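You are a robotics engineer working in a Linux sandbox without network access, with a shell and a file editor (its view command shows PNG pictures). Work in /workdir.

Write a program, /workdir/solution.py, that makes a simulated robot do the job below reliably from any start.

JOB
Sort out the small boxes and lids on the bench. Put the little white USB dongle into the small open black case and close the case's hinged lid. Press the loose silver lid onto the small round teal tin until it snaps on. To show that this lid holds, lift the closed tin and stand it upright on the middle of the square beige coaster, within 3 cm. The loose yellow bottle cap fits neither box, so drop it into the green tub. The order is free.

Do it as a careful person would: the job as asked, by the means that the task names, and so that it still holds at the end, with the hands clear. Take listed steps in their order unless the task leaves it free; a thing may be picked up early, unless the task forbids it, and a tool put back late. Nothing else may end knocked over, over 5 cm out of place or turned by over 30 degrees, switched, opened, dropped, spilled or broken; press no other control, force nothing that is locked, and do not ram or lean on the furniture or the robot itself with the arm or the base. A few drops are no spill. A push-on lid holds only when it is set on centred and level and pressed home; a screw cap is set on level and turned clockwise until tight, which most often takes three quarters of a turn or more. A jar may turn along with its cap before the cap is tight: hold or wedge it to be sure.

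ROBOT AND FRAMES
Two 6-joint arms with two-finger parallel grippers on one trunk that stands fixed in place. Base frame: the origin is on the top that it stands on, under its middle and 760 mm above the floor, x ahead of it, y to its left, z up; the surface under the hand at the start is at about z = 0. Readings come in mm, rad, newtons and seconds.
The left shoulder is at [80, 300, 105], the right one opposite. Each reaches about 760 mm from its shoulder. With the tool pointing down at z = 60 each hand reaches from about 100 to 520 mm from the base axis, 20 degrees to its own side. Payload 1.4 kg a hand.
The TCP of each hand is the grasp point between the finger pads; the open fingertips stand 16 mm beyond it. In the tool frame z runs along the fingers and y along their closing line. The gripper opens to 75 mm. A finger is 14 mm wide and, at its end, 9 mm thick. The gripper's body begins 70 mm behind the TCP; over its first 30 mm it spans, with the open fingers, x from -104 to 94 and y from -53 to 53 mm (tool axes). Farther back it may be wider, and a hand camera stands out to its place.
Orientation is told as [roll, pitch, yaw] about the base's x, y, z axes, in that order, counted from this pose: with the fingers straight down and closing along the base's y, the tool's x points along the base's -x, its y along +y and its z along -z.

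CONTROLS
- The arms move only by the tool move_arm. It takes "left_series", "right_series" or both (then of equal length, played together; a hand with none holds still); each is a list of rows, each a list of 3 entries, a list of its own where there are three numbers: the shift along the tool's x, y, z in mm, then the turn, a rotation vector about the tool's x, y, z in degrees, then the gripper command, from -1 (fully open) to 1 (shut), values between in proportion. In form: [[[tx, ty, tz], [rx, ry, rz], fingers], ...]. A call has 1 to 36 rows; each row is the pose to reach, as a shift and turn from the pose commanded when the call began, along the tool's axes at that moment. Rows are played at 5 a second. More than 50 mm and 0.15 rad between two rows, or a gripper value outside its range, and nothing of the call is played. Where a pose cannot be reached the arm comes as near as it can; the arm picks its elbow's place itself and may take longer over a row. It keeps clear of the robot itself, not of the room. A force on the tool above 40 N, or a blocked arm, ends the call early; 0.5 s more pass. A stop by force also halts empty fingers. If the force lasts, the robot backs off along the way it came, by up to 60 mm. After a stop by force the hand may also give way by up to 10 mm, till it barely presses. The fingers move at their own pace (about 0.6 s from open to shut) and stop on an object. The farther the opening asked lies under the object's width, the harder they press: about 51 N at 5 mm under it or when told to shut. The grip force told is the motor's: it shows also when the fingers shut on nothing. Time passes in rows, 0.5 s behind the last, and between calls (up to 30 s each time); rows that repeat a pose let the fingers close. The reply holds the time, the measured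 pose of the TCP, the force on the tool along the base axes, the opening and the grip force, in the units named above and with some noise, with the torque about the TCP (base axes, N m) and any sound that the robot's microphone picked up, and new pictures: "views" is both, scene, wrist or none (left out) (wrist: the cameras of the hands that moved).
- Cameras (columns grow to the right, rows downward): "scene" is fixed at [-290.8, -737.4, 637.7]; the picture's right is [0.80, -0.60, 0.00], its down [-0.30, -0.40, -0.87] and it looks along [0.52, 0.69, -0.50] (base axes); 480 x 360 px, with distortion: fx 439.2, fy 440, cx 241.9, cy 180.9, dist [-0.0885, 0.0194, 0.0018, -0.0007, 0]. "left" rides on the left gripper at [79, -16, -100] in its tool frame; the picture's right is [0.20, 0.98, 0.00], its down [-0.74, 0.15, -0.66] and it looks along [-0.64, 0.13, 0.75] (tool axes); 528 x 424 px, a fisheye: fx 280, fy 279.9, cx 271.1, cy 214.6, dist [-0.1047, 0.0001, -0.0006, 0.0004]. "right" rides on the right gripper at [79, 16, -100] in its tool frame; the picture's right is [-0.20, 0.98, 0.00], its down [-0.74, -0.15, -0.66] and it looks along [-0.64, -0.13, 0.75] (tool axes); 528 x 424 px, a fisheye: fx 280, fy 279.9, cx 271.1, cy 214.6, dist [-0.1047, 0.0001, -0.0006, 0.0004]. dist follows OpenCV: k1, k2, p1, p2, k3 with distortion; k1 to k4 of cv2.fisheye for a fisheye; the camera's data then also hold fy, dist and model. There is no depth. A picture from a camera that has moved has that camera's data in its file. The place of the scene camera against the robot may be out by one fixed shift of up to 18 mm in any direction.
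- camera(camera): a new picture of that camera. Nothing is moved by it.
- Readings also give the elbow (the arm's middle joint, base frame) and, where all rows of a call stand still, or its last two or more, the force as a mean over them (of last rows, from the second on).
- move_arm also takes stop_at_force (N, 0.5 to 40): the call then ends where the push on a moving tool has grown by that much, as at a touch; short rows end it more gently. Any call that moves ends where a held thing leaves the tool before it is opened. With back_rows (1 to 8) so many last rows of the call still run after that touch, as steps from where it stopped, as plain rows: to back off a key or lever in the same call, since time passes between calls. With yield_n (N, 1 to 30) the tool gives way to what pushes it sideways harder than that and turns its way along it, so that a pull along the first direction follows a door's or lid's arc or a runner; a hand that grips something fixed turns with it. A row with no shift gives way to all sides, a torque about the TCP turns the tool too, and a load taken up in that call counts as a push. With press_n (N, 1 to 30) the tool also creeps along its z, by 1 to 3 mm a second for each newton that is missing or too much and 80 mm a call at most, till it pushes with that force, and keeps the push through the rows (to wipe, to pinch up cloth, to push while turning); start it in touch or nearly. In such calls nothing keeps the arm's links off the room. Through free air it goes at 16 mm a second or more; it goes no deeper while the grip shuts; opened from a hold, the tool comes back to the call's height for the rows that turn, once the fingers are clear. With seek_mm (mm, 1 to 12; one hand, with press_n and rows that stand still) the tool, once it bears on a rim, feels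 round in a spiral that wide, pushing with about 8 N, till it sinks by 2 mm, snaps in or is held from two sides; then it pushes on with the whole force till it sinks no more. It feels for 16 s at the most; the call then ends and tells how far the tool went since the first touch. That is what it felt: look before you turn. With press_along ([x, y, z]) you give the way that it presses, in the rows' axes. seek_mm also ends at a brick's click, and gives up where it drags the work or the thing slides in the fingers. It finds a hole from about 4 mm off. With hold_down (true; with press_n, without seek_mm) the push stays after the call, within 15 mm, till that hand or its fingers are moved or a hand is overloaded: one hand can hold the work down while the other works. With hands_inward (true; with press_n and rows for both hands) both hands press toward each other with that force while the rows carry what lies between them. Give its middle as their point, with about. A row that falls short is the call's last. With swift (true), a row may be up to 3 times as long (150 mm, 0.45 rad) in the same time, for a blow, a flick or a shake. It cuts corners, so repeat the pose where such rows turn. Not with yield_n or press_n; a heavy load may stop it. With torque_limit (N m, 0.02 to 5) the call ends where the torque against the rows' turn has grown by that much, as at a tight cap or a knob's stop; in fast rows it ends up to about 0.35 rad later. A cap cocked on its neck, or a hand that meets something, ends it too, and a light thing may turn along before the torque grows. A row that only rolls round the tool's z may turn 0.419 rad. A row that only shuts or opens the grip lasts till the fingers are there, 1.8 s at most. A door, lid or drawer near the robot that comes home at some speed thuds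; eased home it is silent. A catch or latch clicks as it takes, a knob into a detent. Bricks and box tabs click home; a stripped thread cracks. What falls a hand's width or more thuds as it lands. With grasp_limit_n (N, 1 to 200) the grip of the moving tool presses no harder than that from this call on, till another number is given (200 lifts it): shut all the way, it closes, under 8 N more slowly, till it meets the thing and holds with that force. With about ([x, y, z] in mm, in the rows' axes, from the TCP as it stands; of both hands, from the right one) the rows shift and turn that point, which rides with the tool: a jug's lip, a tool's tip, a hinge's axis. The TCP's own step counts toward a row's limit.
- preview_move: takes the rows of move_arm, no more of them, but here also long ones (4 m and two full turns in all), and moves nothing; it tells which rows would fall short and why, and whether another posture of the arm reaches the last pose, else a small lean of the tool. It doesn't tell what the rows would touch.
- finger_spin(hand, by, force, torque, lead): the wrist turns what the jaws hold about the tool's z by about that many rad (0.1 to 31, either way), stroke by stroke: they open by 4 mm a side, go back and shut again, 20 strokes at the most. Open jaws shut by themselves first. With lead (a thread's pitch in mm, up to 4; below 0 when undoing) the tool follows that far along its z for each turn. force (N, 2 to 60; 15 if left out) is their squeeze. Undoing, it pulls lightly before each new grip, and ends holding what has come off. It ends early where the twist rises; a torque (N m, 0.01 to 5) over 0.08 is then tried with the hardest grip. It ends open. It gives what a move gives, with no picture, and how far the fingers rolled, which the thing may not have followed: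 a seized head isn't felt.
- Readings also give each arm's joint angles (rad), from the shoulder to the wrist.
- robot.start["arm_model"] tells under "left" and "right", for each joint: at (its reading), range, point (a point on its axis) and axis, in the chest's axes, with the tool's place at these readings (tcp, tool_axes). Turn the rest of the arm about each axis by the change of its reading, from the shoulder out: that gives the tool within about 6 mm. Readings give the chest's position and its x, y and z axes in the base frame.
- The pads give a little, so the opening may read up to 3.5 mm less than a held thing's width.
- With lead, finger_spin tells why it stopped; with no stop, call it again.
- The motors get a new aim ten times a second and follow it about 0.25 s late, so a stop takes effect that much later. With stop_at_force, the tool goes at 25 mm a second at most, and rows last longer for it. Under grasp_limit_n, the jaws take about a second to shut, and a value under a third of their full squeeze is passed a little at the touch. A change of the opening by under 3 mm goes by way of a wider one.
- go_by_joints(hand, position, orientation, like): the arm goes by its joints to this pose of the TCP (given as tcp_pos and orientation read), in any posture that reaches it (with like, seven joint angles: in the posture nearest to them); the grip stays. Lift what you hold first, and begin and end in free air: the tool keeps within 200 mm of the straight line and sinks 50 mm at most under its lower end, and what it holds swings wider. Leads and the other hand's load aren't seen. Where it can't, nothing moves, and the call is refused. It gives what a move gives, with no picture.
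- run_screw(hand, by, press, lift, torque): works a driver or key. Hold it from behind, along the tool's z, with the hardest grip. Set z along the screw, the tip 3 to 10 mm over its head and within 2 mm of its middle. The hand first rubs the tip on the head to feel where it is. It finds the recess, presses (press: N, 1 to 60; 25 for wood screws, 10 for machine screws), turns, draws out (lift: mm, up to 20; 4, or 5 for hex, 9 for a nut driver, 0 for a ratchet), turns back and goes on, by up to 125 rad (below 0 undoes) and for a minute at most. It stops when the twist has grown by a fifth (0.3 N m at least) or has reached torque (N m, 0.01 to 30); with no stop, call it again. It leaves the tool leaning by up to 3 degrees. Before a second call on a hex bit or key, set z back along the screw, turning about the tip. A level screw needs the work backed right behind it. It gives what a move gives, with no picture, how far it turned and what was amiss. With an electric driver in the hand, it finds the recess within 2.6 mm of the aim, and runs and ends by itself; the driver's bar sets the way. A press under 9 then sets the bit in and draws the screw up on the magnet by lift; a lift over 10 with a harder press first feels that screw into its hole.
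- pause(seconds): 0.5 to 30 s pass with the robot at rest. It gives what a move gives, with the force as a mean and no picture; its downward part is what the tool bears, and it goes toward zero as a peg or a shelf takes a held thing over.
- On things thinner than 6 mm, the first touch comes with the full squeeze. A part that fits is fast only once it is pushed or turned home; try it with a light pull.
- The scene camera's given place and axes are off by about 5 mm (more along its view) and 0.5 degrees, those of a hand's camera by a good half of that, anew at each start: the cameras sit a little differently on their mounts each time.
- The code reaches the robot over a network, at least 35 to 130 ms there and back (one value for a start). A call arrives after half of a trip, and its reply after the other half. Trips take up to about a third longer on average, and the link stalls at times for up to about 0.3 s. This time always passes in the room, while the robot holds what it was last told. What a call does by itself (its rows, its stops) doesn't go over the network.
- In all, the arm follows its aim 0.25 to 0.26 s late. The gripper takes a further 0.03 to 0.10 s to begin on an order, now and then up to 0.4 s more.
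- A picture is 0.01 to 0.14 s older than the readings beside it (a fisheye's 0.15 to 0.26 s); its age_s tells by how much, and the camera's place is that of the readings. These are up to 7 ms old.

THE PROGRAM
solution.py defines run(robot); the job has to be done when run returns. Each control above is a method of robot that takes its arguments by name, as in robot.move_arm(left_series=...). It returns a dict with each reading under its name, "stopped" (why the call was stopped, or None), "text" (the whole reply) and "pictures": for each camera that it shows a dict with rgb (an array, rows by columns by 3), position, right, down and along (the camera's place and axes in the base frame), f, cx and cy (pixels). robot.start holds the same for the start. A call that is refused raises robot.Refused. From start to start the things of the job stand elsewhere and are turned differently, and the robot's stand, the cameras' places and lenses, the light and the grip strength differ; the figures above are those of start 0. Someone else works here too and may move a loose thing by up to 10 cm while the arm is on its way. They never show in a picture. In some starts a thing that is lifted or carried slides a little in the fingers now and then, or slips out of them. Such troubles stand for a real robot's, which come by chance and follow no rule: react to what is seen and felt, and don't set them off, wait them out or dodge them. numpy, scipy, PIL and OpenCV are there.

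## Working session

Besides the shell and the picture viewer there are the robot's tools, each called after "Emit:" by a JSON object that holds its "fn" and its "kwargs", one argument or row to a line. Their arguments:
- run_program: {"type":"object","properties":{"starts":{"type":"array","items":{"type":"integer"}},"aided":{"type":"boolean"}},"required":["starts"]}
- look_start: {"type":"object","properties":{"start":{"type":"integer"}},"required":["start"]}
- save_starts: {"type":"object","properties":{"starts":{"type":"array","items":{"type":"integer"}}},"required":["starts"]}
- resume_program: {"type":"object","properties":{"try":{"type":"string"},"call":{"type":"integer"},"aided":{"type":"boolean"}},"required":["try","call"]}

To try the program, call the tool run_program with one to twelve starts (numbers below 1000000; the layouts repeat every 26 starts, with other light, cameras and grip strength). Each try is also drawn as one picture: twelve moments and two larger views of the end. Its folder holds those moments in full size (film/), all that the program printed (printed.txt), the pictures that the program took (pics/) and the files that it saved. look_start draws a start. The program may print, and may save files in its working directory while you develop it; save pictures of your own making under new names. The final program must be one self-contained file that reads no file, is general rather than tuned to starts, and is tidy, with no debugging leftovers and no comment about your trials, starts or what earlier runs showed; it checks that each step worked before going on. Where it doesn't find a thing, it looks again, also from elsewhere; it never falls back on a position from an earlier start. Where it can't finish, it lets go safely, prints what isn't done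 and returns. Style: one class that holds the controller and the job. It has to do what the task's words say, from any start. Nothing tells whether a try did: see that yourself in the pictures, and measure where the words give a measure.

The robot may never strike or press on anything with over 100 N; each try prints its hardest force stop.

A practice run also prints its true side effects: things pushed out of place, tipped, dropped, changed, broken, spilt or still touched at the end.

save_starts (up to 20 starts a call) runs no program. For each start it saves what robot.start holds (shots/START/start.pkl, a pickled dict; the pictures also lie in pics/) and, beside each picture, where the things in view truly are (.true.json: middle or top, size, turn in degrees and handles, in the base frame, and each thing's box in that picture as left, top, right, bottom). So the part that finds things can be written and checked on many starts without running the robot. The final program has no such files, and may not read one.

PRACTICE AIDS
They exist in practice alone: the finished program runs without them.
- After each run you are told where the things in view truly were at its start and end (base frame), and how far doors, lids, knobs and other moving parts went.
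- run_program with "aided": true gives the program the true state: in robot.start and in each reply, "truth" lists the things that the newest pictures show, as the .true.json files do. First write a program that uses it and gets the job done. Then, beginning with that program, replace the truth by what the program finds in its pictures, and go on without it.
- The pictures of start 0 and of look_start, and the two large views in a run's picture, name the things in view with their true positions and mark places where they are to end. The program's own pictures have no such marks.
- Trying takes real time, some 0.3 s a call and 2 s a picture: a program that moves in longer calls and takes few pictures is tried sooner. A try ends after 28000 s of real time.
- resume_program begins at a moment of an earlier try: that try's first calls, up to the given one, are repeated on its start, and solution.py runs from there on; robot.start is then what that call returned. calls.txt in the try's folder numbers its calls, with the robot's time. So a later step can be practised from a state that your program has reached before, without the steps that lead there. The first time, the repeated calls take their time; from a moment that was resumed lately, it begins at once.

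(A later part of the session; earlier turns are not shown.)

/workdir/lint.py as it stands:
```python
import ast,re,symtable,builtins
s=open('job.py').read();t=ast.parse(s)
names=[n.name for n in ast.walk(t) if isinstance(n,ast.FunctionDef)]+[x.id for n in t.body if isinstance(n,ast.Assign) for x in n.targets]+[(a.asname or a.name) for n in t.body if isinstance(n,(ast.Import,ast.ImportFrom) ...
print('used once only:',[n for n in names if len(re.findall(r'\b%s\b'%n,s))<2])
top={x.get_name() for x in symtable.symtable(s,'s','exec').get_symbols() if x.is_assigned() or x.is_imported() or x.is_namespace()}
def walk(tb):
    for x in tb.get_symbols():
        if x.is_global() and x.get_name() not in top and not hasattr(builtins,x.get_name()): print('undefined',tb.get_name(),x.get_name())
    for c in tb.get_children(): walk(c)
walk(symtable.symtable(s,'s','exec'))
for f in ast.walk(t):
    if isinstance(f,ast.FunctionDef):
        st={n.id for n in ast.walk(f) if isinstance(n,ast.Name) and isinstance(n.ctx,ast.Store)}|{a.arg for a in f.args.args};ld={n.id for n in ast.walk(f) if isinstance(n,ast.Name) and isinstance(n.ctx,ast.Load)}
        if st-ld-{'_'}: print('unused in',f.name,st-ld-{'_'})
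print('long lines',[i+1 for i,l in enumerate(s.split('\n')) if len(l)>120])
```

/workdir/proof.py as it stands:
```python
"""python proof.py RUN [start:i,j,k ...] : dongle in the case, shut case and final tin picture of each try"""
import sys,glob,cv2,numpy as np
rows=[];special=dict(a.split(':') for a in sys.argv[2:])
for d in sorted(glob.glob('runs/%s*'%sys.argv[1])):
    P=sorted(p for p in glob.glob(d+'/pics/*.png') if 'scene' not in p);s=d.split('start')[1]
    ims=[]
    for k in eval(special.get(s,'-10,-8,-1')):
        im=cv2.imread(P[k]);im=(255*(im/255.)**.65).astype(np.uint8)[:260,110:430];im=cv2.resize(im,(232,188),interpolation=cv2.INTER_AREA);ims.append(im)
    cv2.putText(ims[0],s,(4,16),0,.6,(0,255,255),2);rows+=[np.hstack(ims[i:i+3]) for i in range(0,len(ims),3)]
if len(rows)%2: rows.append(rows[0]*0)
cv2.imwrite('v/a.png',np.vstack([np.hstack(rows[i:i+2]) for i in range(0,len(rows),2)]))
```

View /workdir/v/a.png

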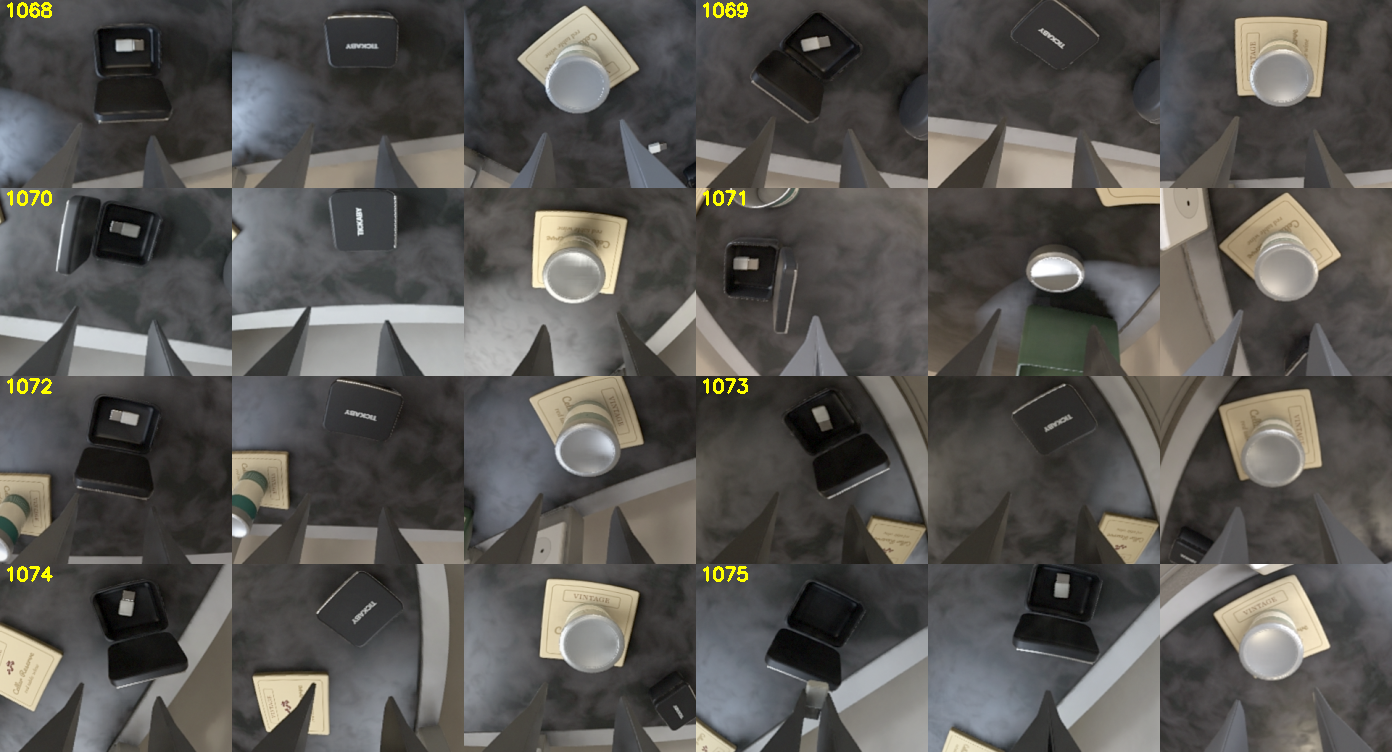

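Emit:
{"fn": "run_program", "kwargs": {
  "starts": [1076,1077,1078,1079,1080,1081,1082,1083],
  "aided": false
}}

```text
start 1076: the program ran to its end; ended at 515 s after 185 calls; force stops 0; side effects: none; picture: runs/044_start1076/film.png
truly, at the start (base frame, mm): charging case middle [310.0, 182.0, 15.0], turned 106.0 degrees; charging case lid middle [272.0, 171.0, 58.0], turned to 100.0 degrees (shut 0.0, open 100.0); string cleaner tin middle [189.0, -125.0, 39.0], turned 150.0 degrees; stone coaster middle [327.0, -63.0, 6.0], turned -100.0 degrees; lid middle [250.0, -310.0, 7.0], turned 0.0 degrees; dead cell tub middle [390.0, -499.0, 35.0], turned -94.0 degrees; tin lid middle [350.0, -230.0, 6.0], turned 0.0 degrees; headphones middle [270.0, 430.0, 37.0], turned 80.0 degrees; pen pot middle [380.0, 590.0, 49.0], turned 0.0 degrees; marker pen middle [50.0, 530.0, 9.0], turned 70.0 degrees
truly, at the end (base frame, mm): charging case middle [310.0, 182.0, 15.0], turned 106.0 degrees; charging case lid middle [310.0, 182.0, 36.0], turned to -0.0 degrees (shut 0.0, open 100.0); string cleaner tin middle [327.0, -62.0, 50.0], turned 51.0 degrees; stone coaster middle [327.0, -63.0, 6.0], turned -100.0 degrees; lid middle [386.0, -506.0, 11.0], turned -135.0 degrees; dead cell tub middle [390.0, -499.0, 35.0], turned -94.0 degrees; headphones middle [270.0, 430.0, 37.0], turned 80.0 degrees; pen pot middle [380.0, 590.0, 49.0], turned 0.0 degrees; marker pen middle [50.0, 530.0, 9.0], turned 70.0 degrees; tin lid middle [327.0, -62.0, 87.0], turned -165.0 degrees; tumbler middle [150.0, 750.0, 46.0], turned 0.0 degrees
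truly, parts that move: charging case lid turns from 0 (shut) to 100 (open) degrees: 100 at the start, -0 to 100 on the way, -0 at the end
Setback: the fingers missed the dongle

start 1077: the program ran to its end; ended at 394 s after 143 calls; force stops 0; side effects: none; picture: runs/044_start1077/film.png
truly, at the start (base frame, mm): usb dongle middle [118.0, -33.0, 4.0], turned 17.0 degrees; charging case middle [359.0, 103.0, 15.0], turned -170.0 degrees; charging case lid middle [366.0, 64.0, 58.0], turned to 100.0 degrees (shut 0.0, open 100.0); string cleaner tin middle [169.0, -204.0, 39.0], turned 23.0 degrees; stone coaster middle [336.0, -88.0, 6.0], turned -71.0 degrees; lid middle [250.0, -310.0, 7.0], turned 0.0 degrees; dead cell tub middle [365.0, -486.0, 35.0], turned -84.0 degrees; tin lid middle [350.0, -230.0, 6.0], turned 0.0 degrees; headphones middle [270.0, 430.0, 37.0], turned 80.0 degrees; pen pot middle [380.0, 590.0, 49.0], turned 0.0 degrees; marker pen middle [50.0, 530.0, 9.0], turned 70.0 degrees
truly, at the end (base frame, mm): charging case middle [359.0, 103.0, 15.0], turned -170.0 degrees; charging case lid middle [359.0, 103.0, 36.0], turned to -0.0 degrees (shut 0.0, open 100.0); string cleaner tin middle [334.0, -90.0, 50.0], turned 91.0 degrees; stone coaster middle [336.0, -88.0, 6.0], turned -71.0 degrees; lid middle [366.0, -491.0, 11.0], turned -75.0 degrees; dead cell tub middle [365.0, -486.0, 35.0], turned -84.0 degrees; headphones middle [270.0, 430.0, 37.0], turned 80.0 degrees; pen pot middle [380.0, 590.0, 49.0], turned 0.0 degrees; tin lid middle [334.0, -90.0, 87.0], turned -46.0 degrees; marker pen middle [50.0, 530.0, 9.0], turned 70.0 degrees; tumbler middle [150.0, 750.0, 46.0], turned 0.0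 degrees
truly, parts that move: charging case lid turns from 0 (shut) to 100 (open) degrees: 100 at the start, -0 to 100 on the way, -0 at the end

start 1078: the program ran to its end; ended at 358 s after 139 calls; force stops 0; side effects: none; picture: runs/044_start1078/film.png
truly, at the start (base frame, mm): charging case middle [346.0, 144.0, 15.0], turned 146.0 degrees; charging case lid middle [324.0, 111.0, 58.0], turned to 100.0 degrees (shut 0.0, open 100.0); string cleaner tin middle [106.0, -122.0, 39.0], turned -73.0 degrees; stone coaster middle [380.0, -112.0, 6.0], turned -57.0 degrees; lid middle [250.0, -310.0, 7.0], turned 0.0 degrees; dead cell tub middle [337.0, -423.0, 35.0], turned -14.0 degrees; tin lid middle [350.0, -230.0, 6.0], turned 0.0 degrees; headphones middle [270.0, 430.0, 37.0], turned 80.0 degrees; pen pot middle [380.0, 590.0, 49.0], turned 0.0 degrees; marker pen middle [50.0, 530.0, 9.0], turned 70.0 degrees
truly, at the end (base frame, mm): charging case middle [346.0, 144.0, 15.0], turned 146.0 degrees; charging case lid middle [346.0, 144.0, 36.0], turned to -0.0 degrees (shut 0.0, open 100.0); string cleaner tin middle [380.0, -112.0, 50.0], turned 16.0 degrees; stone coaster middle [380.0, -112.0, 6.0], turned -57.0 degrees; lid middle [334.0, -427.0, 11.0], turned -40.0 degrees; dead cell tub middle [337.0, -423.0, 35.0], turned -14.0 degrees; headphones middle [270.0, 430.0, 37.0], turned 80.0 degrees; pen pot middle [380.0, 590.0, 49.0], turned 0.0 degrees; tin lid middle [380.0, -112.0, 87.0], turned 44.0 degrees; marker pen middle [50.0, 530.0, 9.0], turned 70.0 degrees; tumbler middle [150.0, 750.0, 46.0], turned 0.0 degrees
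truly, parts that move: charging case lid turns from 0 (shut) to 100 (open) degrees: 100 at the start, -0 to 100 on the way, -0 at the end

start 1079: the program ran to its end; ended at 437 s after 173 calls; force stops 0; side effects: none; picture: runs/044_start1079/film.png
truly, at the start (base frame, mm): usb dongle middle [157.0, 110.0, 4.0], turned 32.0 degrees; charging case middle [313.0, 160.0, 15.0], turned -34.0 degrees; charging case lid middle [335.0, 193.0, 58.0], turned to 100.0 degrees (shut 0.0, open 100.0); string cleaner tin middle [116.0, 27.0, 39.0], turned 131.0 degrees; stone coaster middle [360.0, -10.0, 6.0], turned 143.0 degrees; lid middle [250.0, -210.0, 7.0], turned 0.0 degrees; dead cell tub middle [323.0, -392.0, 35.0], turned -5.0 degrees; tin lid middle [350.0, -130.0, 6.0], turned 0.0 degrees; headphones middle [270.0, 530.0, 37.0], turned 80.0 degrees; pen pot middle [380.0, 690.0, 49.0], turned 0.0 degrees
truly, at the end (base frame, mm): charging case middle [313.0, 160.0, 15.0], turned -34.0 degrees; charging case lid middle [313.0, 160.0, 36.0], turned to -0.0 degrees (shut 0.0, open 100.0); string cleaner tin middle [357.0, -10.0, 50.0], turned 22.0 degrees; stone coaster middle [360.0, -10.0, 6.0], turned 143.0 degrees; lid middle [318.0, -393.0, 11.0], turned 15.0 degrees; dead cell tub middle [323.0, -392.0, 35.0], turned -5.0 degrees; headphones middle [270.0, 530.0, 37.0], turned 80.0 degrees; pen pot middle [380.0, 690.0, 49.0], turned 0.0 degrees; tin lid middle [357.0, -10.0, 87.0], turned -98.0 degrees
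truly, parts that move: charging case lid turns from 0 (shut) to 100 (open) degrees: 100 at the start, -0 to 100 on the way, -0 at the end
Setback: the tin is not on the middle of the coaster

start 1080: the program ran to its end; ended at 358 s after 138 calls; force stops 0; side effects: none; picture: runs/044_start1080/film.png
truly, at the start (base frame, mm): usb dongle middle [218.0, 193.0, 4.0], turned -67.0 degrees; charging case middle [356.0, 222.0, 15.0], turned 138.0 degrees; charging case lid middle [330.0, 192.0, 58.0], turned to 100.0 degrees (shut 0.0, open 100.0); string cleaner tin middle [145.0, 24.0, 39.0], turned -138.0 degrees; stone coaster middle [315.0, 63.0, 6.0], turned 177.0 degrees; lid middle [250.0, -260.0, 7.0], turned 0.0 degrees; dead cell tub middle [287.0, -416.0, 35.0], turned 72.0 degrees; tin lid middle [350.0, -180.0, 6.0], turned 0.0 degrees; headphones middle [270.0, 480.0, 37.0], turned 80.0 degrees; pen pot middle [380.0, 640.0, 49.0], turned 0.0 degrees
truly, at the end (base frame, mm): charging case middle [356.0, 222.0, 15.0], turned 138.0 degrees; charging case lid middle [356.0, 222.0, 36.0], turned to -0.0 degrees (shut 0.0, open 100.0); string cleaner tin middle [315.0, 62.0, 50.0], turned -26.0 degrees; stone coaster middle [315.0, 63.0, 6.0], turned 177.0 degrees; lid middle [287.0, -419.0, 11.0], turned -33.0 degrees; dead cell tub middle [287.0, -416.0, 35.0], turned 72.0 degrees; headphones middle [270.0, 480.0, 37.0], turned 80.0 degrees; pen pot middle [380.0, 640.0, 49.0], turned 0.0 degrees; tin lid middle [315.0, 62.0, 87.0], turned 100.0 degrees; marker pen middle [50.0, 580.0, 9.0], turned 70.0 degrees
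truly, parts that move: charging case lid turns from 0 (shut) to 100 (open) degrees: 100 at the start, -0 to 100 on the way, -0 at the end

start 1081: the program ran to its end; ended at 394 s after 143 calls; force stops 0; side effects: none; picture: runs/044_start1081/film.png
truly, at the start (base frame, mm): usb dongle middle [251.0, 21.0, 4.0], turned -155.0 degrees; charging case middle [397.0, 127.0, 15.0], turned -172.0 degrees; charging case lid middle [402.0, 88.0, 58.0], turned to 100.0 degrees (shut 0.0, open 100.0); string cleaner tin middle [178.0, -81.0, 39.0], turned 3.0 degrees; stone coaster middle [371.0, -117.0, 6.0], turned 72.0 degrees; lid middle [250.0, -310.0, 7.0], turned 0.0 degrees; dead cell tub middle [291.0, -478.0, 35.0], turned 80.0 degrees; tin lid middle [350.0, -230.0, 6.0], turned 0.0 degrees; headphones middle [270.0, 430.0, 37.0], turned 80.0 degrees; pen pot middle [380.0, 590.0, 49.0], turned 0.0 degrees; marker pen middle [50.0, 530.0, 9.0], turned 70.0 degrees
truly, at the end (base frame, mm): charging case middle [398.0, 129.0, 15.0], turned -171.0 degrees; charging case lid middle [398.0, 129.0, 36.0], turned to -0.0 degrees (shut 0.0, open 100.0); string cleaner tin middle [370.0, -117.0, 50.0], turned 33.0 degrees; stone coaster middle [371.0, -117.0, 6.0], turned 72.0 degrees; lid middle [291.0, -481.0, 11.0], turned -15.0 degrees; dead cell tub middle [291.0, -478.0, 35.0], turned 80.0 degrees; headphones middle [270.0, 430.0, 37.0], turned 80.0 degrees; tin lid middle [370.0, -117.0, 87.0], turned 14.0 degrees
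truly, parts that move: charging case lid turns from 0 (shut) to 100 (open) degrees: 100 at the start, -0 to 100 on the way, -0 at the end

start 1082: the program ran to its end; ended at 385 s after 141 calls; force stops 0; side effects: none; picture: runs/044_start1082/film.png
truly, at the start (base frame, mm): usb dongle middle [190.0, 32.0, 4.0], turned -103.0 degrees; charging case middle [426.0, 182.0, 15.0], turned -33.0 degrees; charging case lid middle [448.0, 215.0, 58.0], turned to 100.0 degrees (shut 0.0, open 100.0); string cleaner tin middle [200.0, -114.0, 39.0], turned 93.0 degrees; stone coaster middle [240.0, 112.0, 6.0], turned -91.0 degrees; lid middle [250.0, -210.0, 7.0], turned 0.0 degrees; dead cell tub middle [255.0, -317.0, 35.0], turned -126.0 degrees; tin lid middle [350.0, -130.0, 6.0], turned 0.0 degrees; headphones middle [270.0, 530.0, 37.0], turned 80.0 degrees; pen pot middle [380.0, 690.0, 49.0], turned 0.0 degrees
truly, at the end (base frame, mm): charging case middle [428.0, 169.0, 15.0], turned -34.0 degrees; charging case lid middle [428.0, 169.0, 36.0], turned to -0.0 degrees (shut 0.0, open 100.0); string cleaner tin middle [240.0, 113.0, 50.0], turned 6.0 degrees; stone coaster middle [240.0, 112.0, 6.0], turned -91.0 degrees; lid middle [255.0, -319.0, 11.0], turned -87.0 degrees; dead cell tub middle [255.0, -317.0, 35.0], turned -126.0 degrees; headphones middle [270.0, 530.0, 37.0], turned 80.0 degrees; tin lid middle [240.0, 113.0, 87.0], turned -135.0 degrees; pen pot middle [380.0, 690.0, 49.0], turned 0.0 degrees; marker pen middle [50.0, 630.0, 9.0], turned 70.0 degrees
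truly, parts that move: charging case lid turns from 0 (shut) to 100 (open) degrees: 100 at the start, -0 to 100 on the way, -0 at the end

start 1083: the program ran to its end; ended at 369 s after 138 calls; force stops 0; side effects: none; picture: runs/044_start1083/film.png
truly, at the start (base frame, mm): usb dongle middle [165.0, 112.0, 4.0], turned -64.0 degrees; charging case middle [431.0, 217.0, 15.0], turned 75.0 degrees; charging case lid middle [393.0, 227.0, 58.0], turned to 100.0 degrees (shut 0.0, open 100.0); string cleaner tin middle [143.0, -150.0, 39.0], turned -53.0 degrees; stone coaster middle [304.0, -9.0, 6.0], turned -61.0 degrees; lid middle [250.0, -210.0, 7.0], turned 0.0 degrees; dead cell tub middle [355.0, -323.0, 35.0], turned 15.0 degrees; tin lid middle [350.0, -130.0, 6.0], turned 0.0 degrees; headphones middle [270.0, 530.0, 37.0], turned 80.0 degrees; pen pot middle [380.0, 690.0, 49.0], turned 0.0 degrees
truly, at the end (base frame, mm): charging case middle [431.0, 217.0, 15.0], turned 75.0 degrees; charging case lid middle [431.0, 217.0, 36.0], turned to -0.0 degrees (shut 0.0, open 100.0); string cleaner tin middle [301.0, -10.0, 50.0], turned -132.0 degrees; stone coaster middle [304.0, -9.0, 6.0], turned -61.0 degrees; lid middle [355.0, -324.0, 11.0], turned -105.0 degrees; dead cell tub middle [355.0, -323.0, 35.0], turned 15.0 degrees; headphones middle [270.0, 530.0, 37.0], turned 80.0 degrees; pen pot middle [380.0, 690.0, 49.0], turned 0.0 degrees; marker pen middle [50.0, 630.0, 9.0], turned 70.0 degrees; tin lid middle [301.0, -10.0, 87.0], turned -150.0 degrees
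truly, parts that move: charging case lid turns from 0 (shut) to 100 (open) degrees: 100 at the start, -0 to 100 on the way, -0 at the end
```

```bash
cd /workdir && for s in 1076 1077 1078 1079 1080 1081 1082 1083; do echo $s $(ls runs/044_start$s/pics/*.png | wc -l); done; python - <<'E'
import glob,cv2,numpy as np
rows=[]
for s,idx in ((1076,[22,23,24,25,26]),(1076,[-6,-5,-4,-3,-1]),(1079,[34,35,36,-2,-1]),(1082,[25,26,27,28,29])):
    P=sorted(p for p in glob.glob('runs/044_start%d/pics/*.png'%s) if 'scene' not in p)
    ims=[]
    for k in idx:
        im=cv2.imread(P[k]);im=(255*(im/255.)**.65).astype(np.uint8)[:330,60:470];im=cv2.resize(im,(290,233),interpolation=cv2.INTER_AREA)
        cv2.putText(im,'%d '%s+P[k].split('/')[-1][:-4],(4,16),0,.6,(0,255,255),2);ims.append(im)
    rows.append(np.hstack(ims))
cv2.imwrite('v/b.png',np.vstack(rows))
E
```

```text
1076 56
1077 39
1078 38
1079 54
1080 38
1081 39
1082 38
1083 38
```

View /workdir/v/b.png

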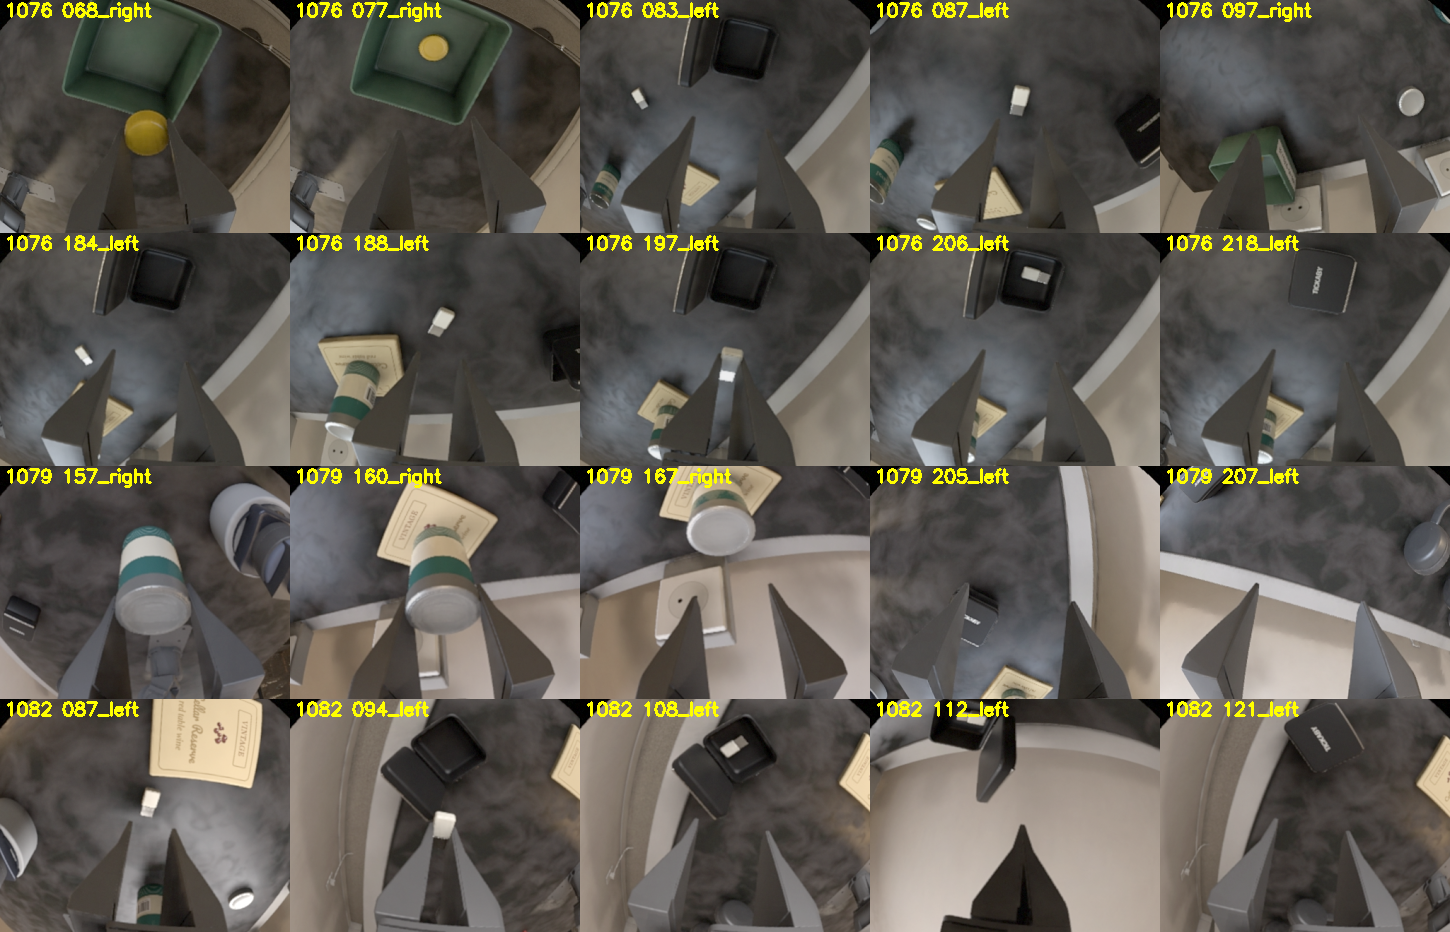

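```bash
cd /workdir && python proof.py 044 1076:-3,-1,-7 1079:-26,-24,-17 1077:-11,-9,-1 1081:-11,-9,-1; md5sum solution.py final_v5.py runs/044_start1083/solution.py; grep -nE "open\(|pickle|truth|imwrite|sleep|start [0-9]|TODO|debug" solution.py; python lint.py
```

```text
2b44b4824c305b7ea9ec9c61583aa028  solution.py
2b44b4824c305b7ea9ec9c61583aa028  final_v5.py
2b44b4824c305b7ea9ec9c61583aa028  runs/044_start1083/solution.py
used once only: ['__init__']
long lines []
```

View /workdir/v/a.png

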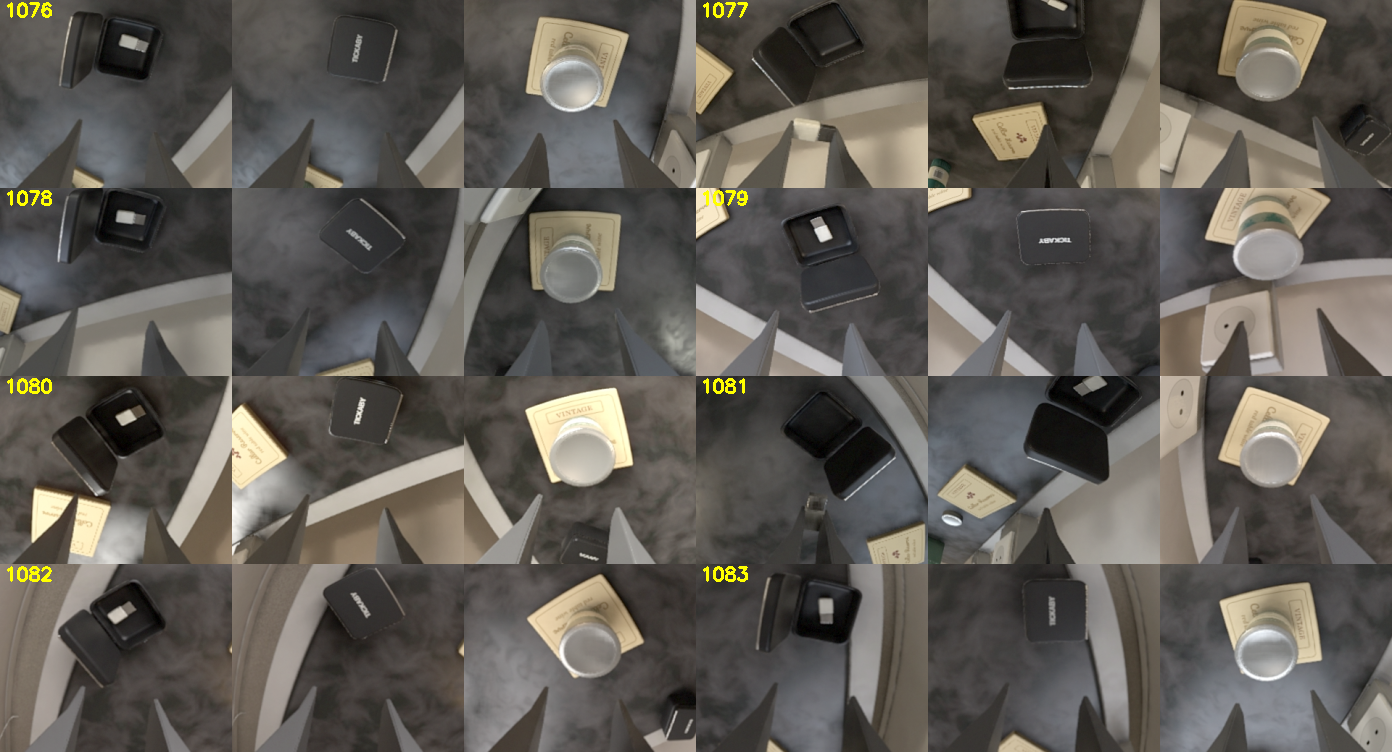

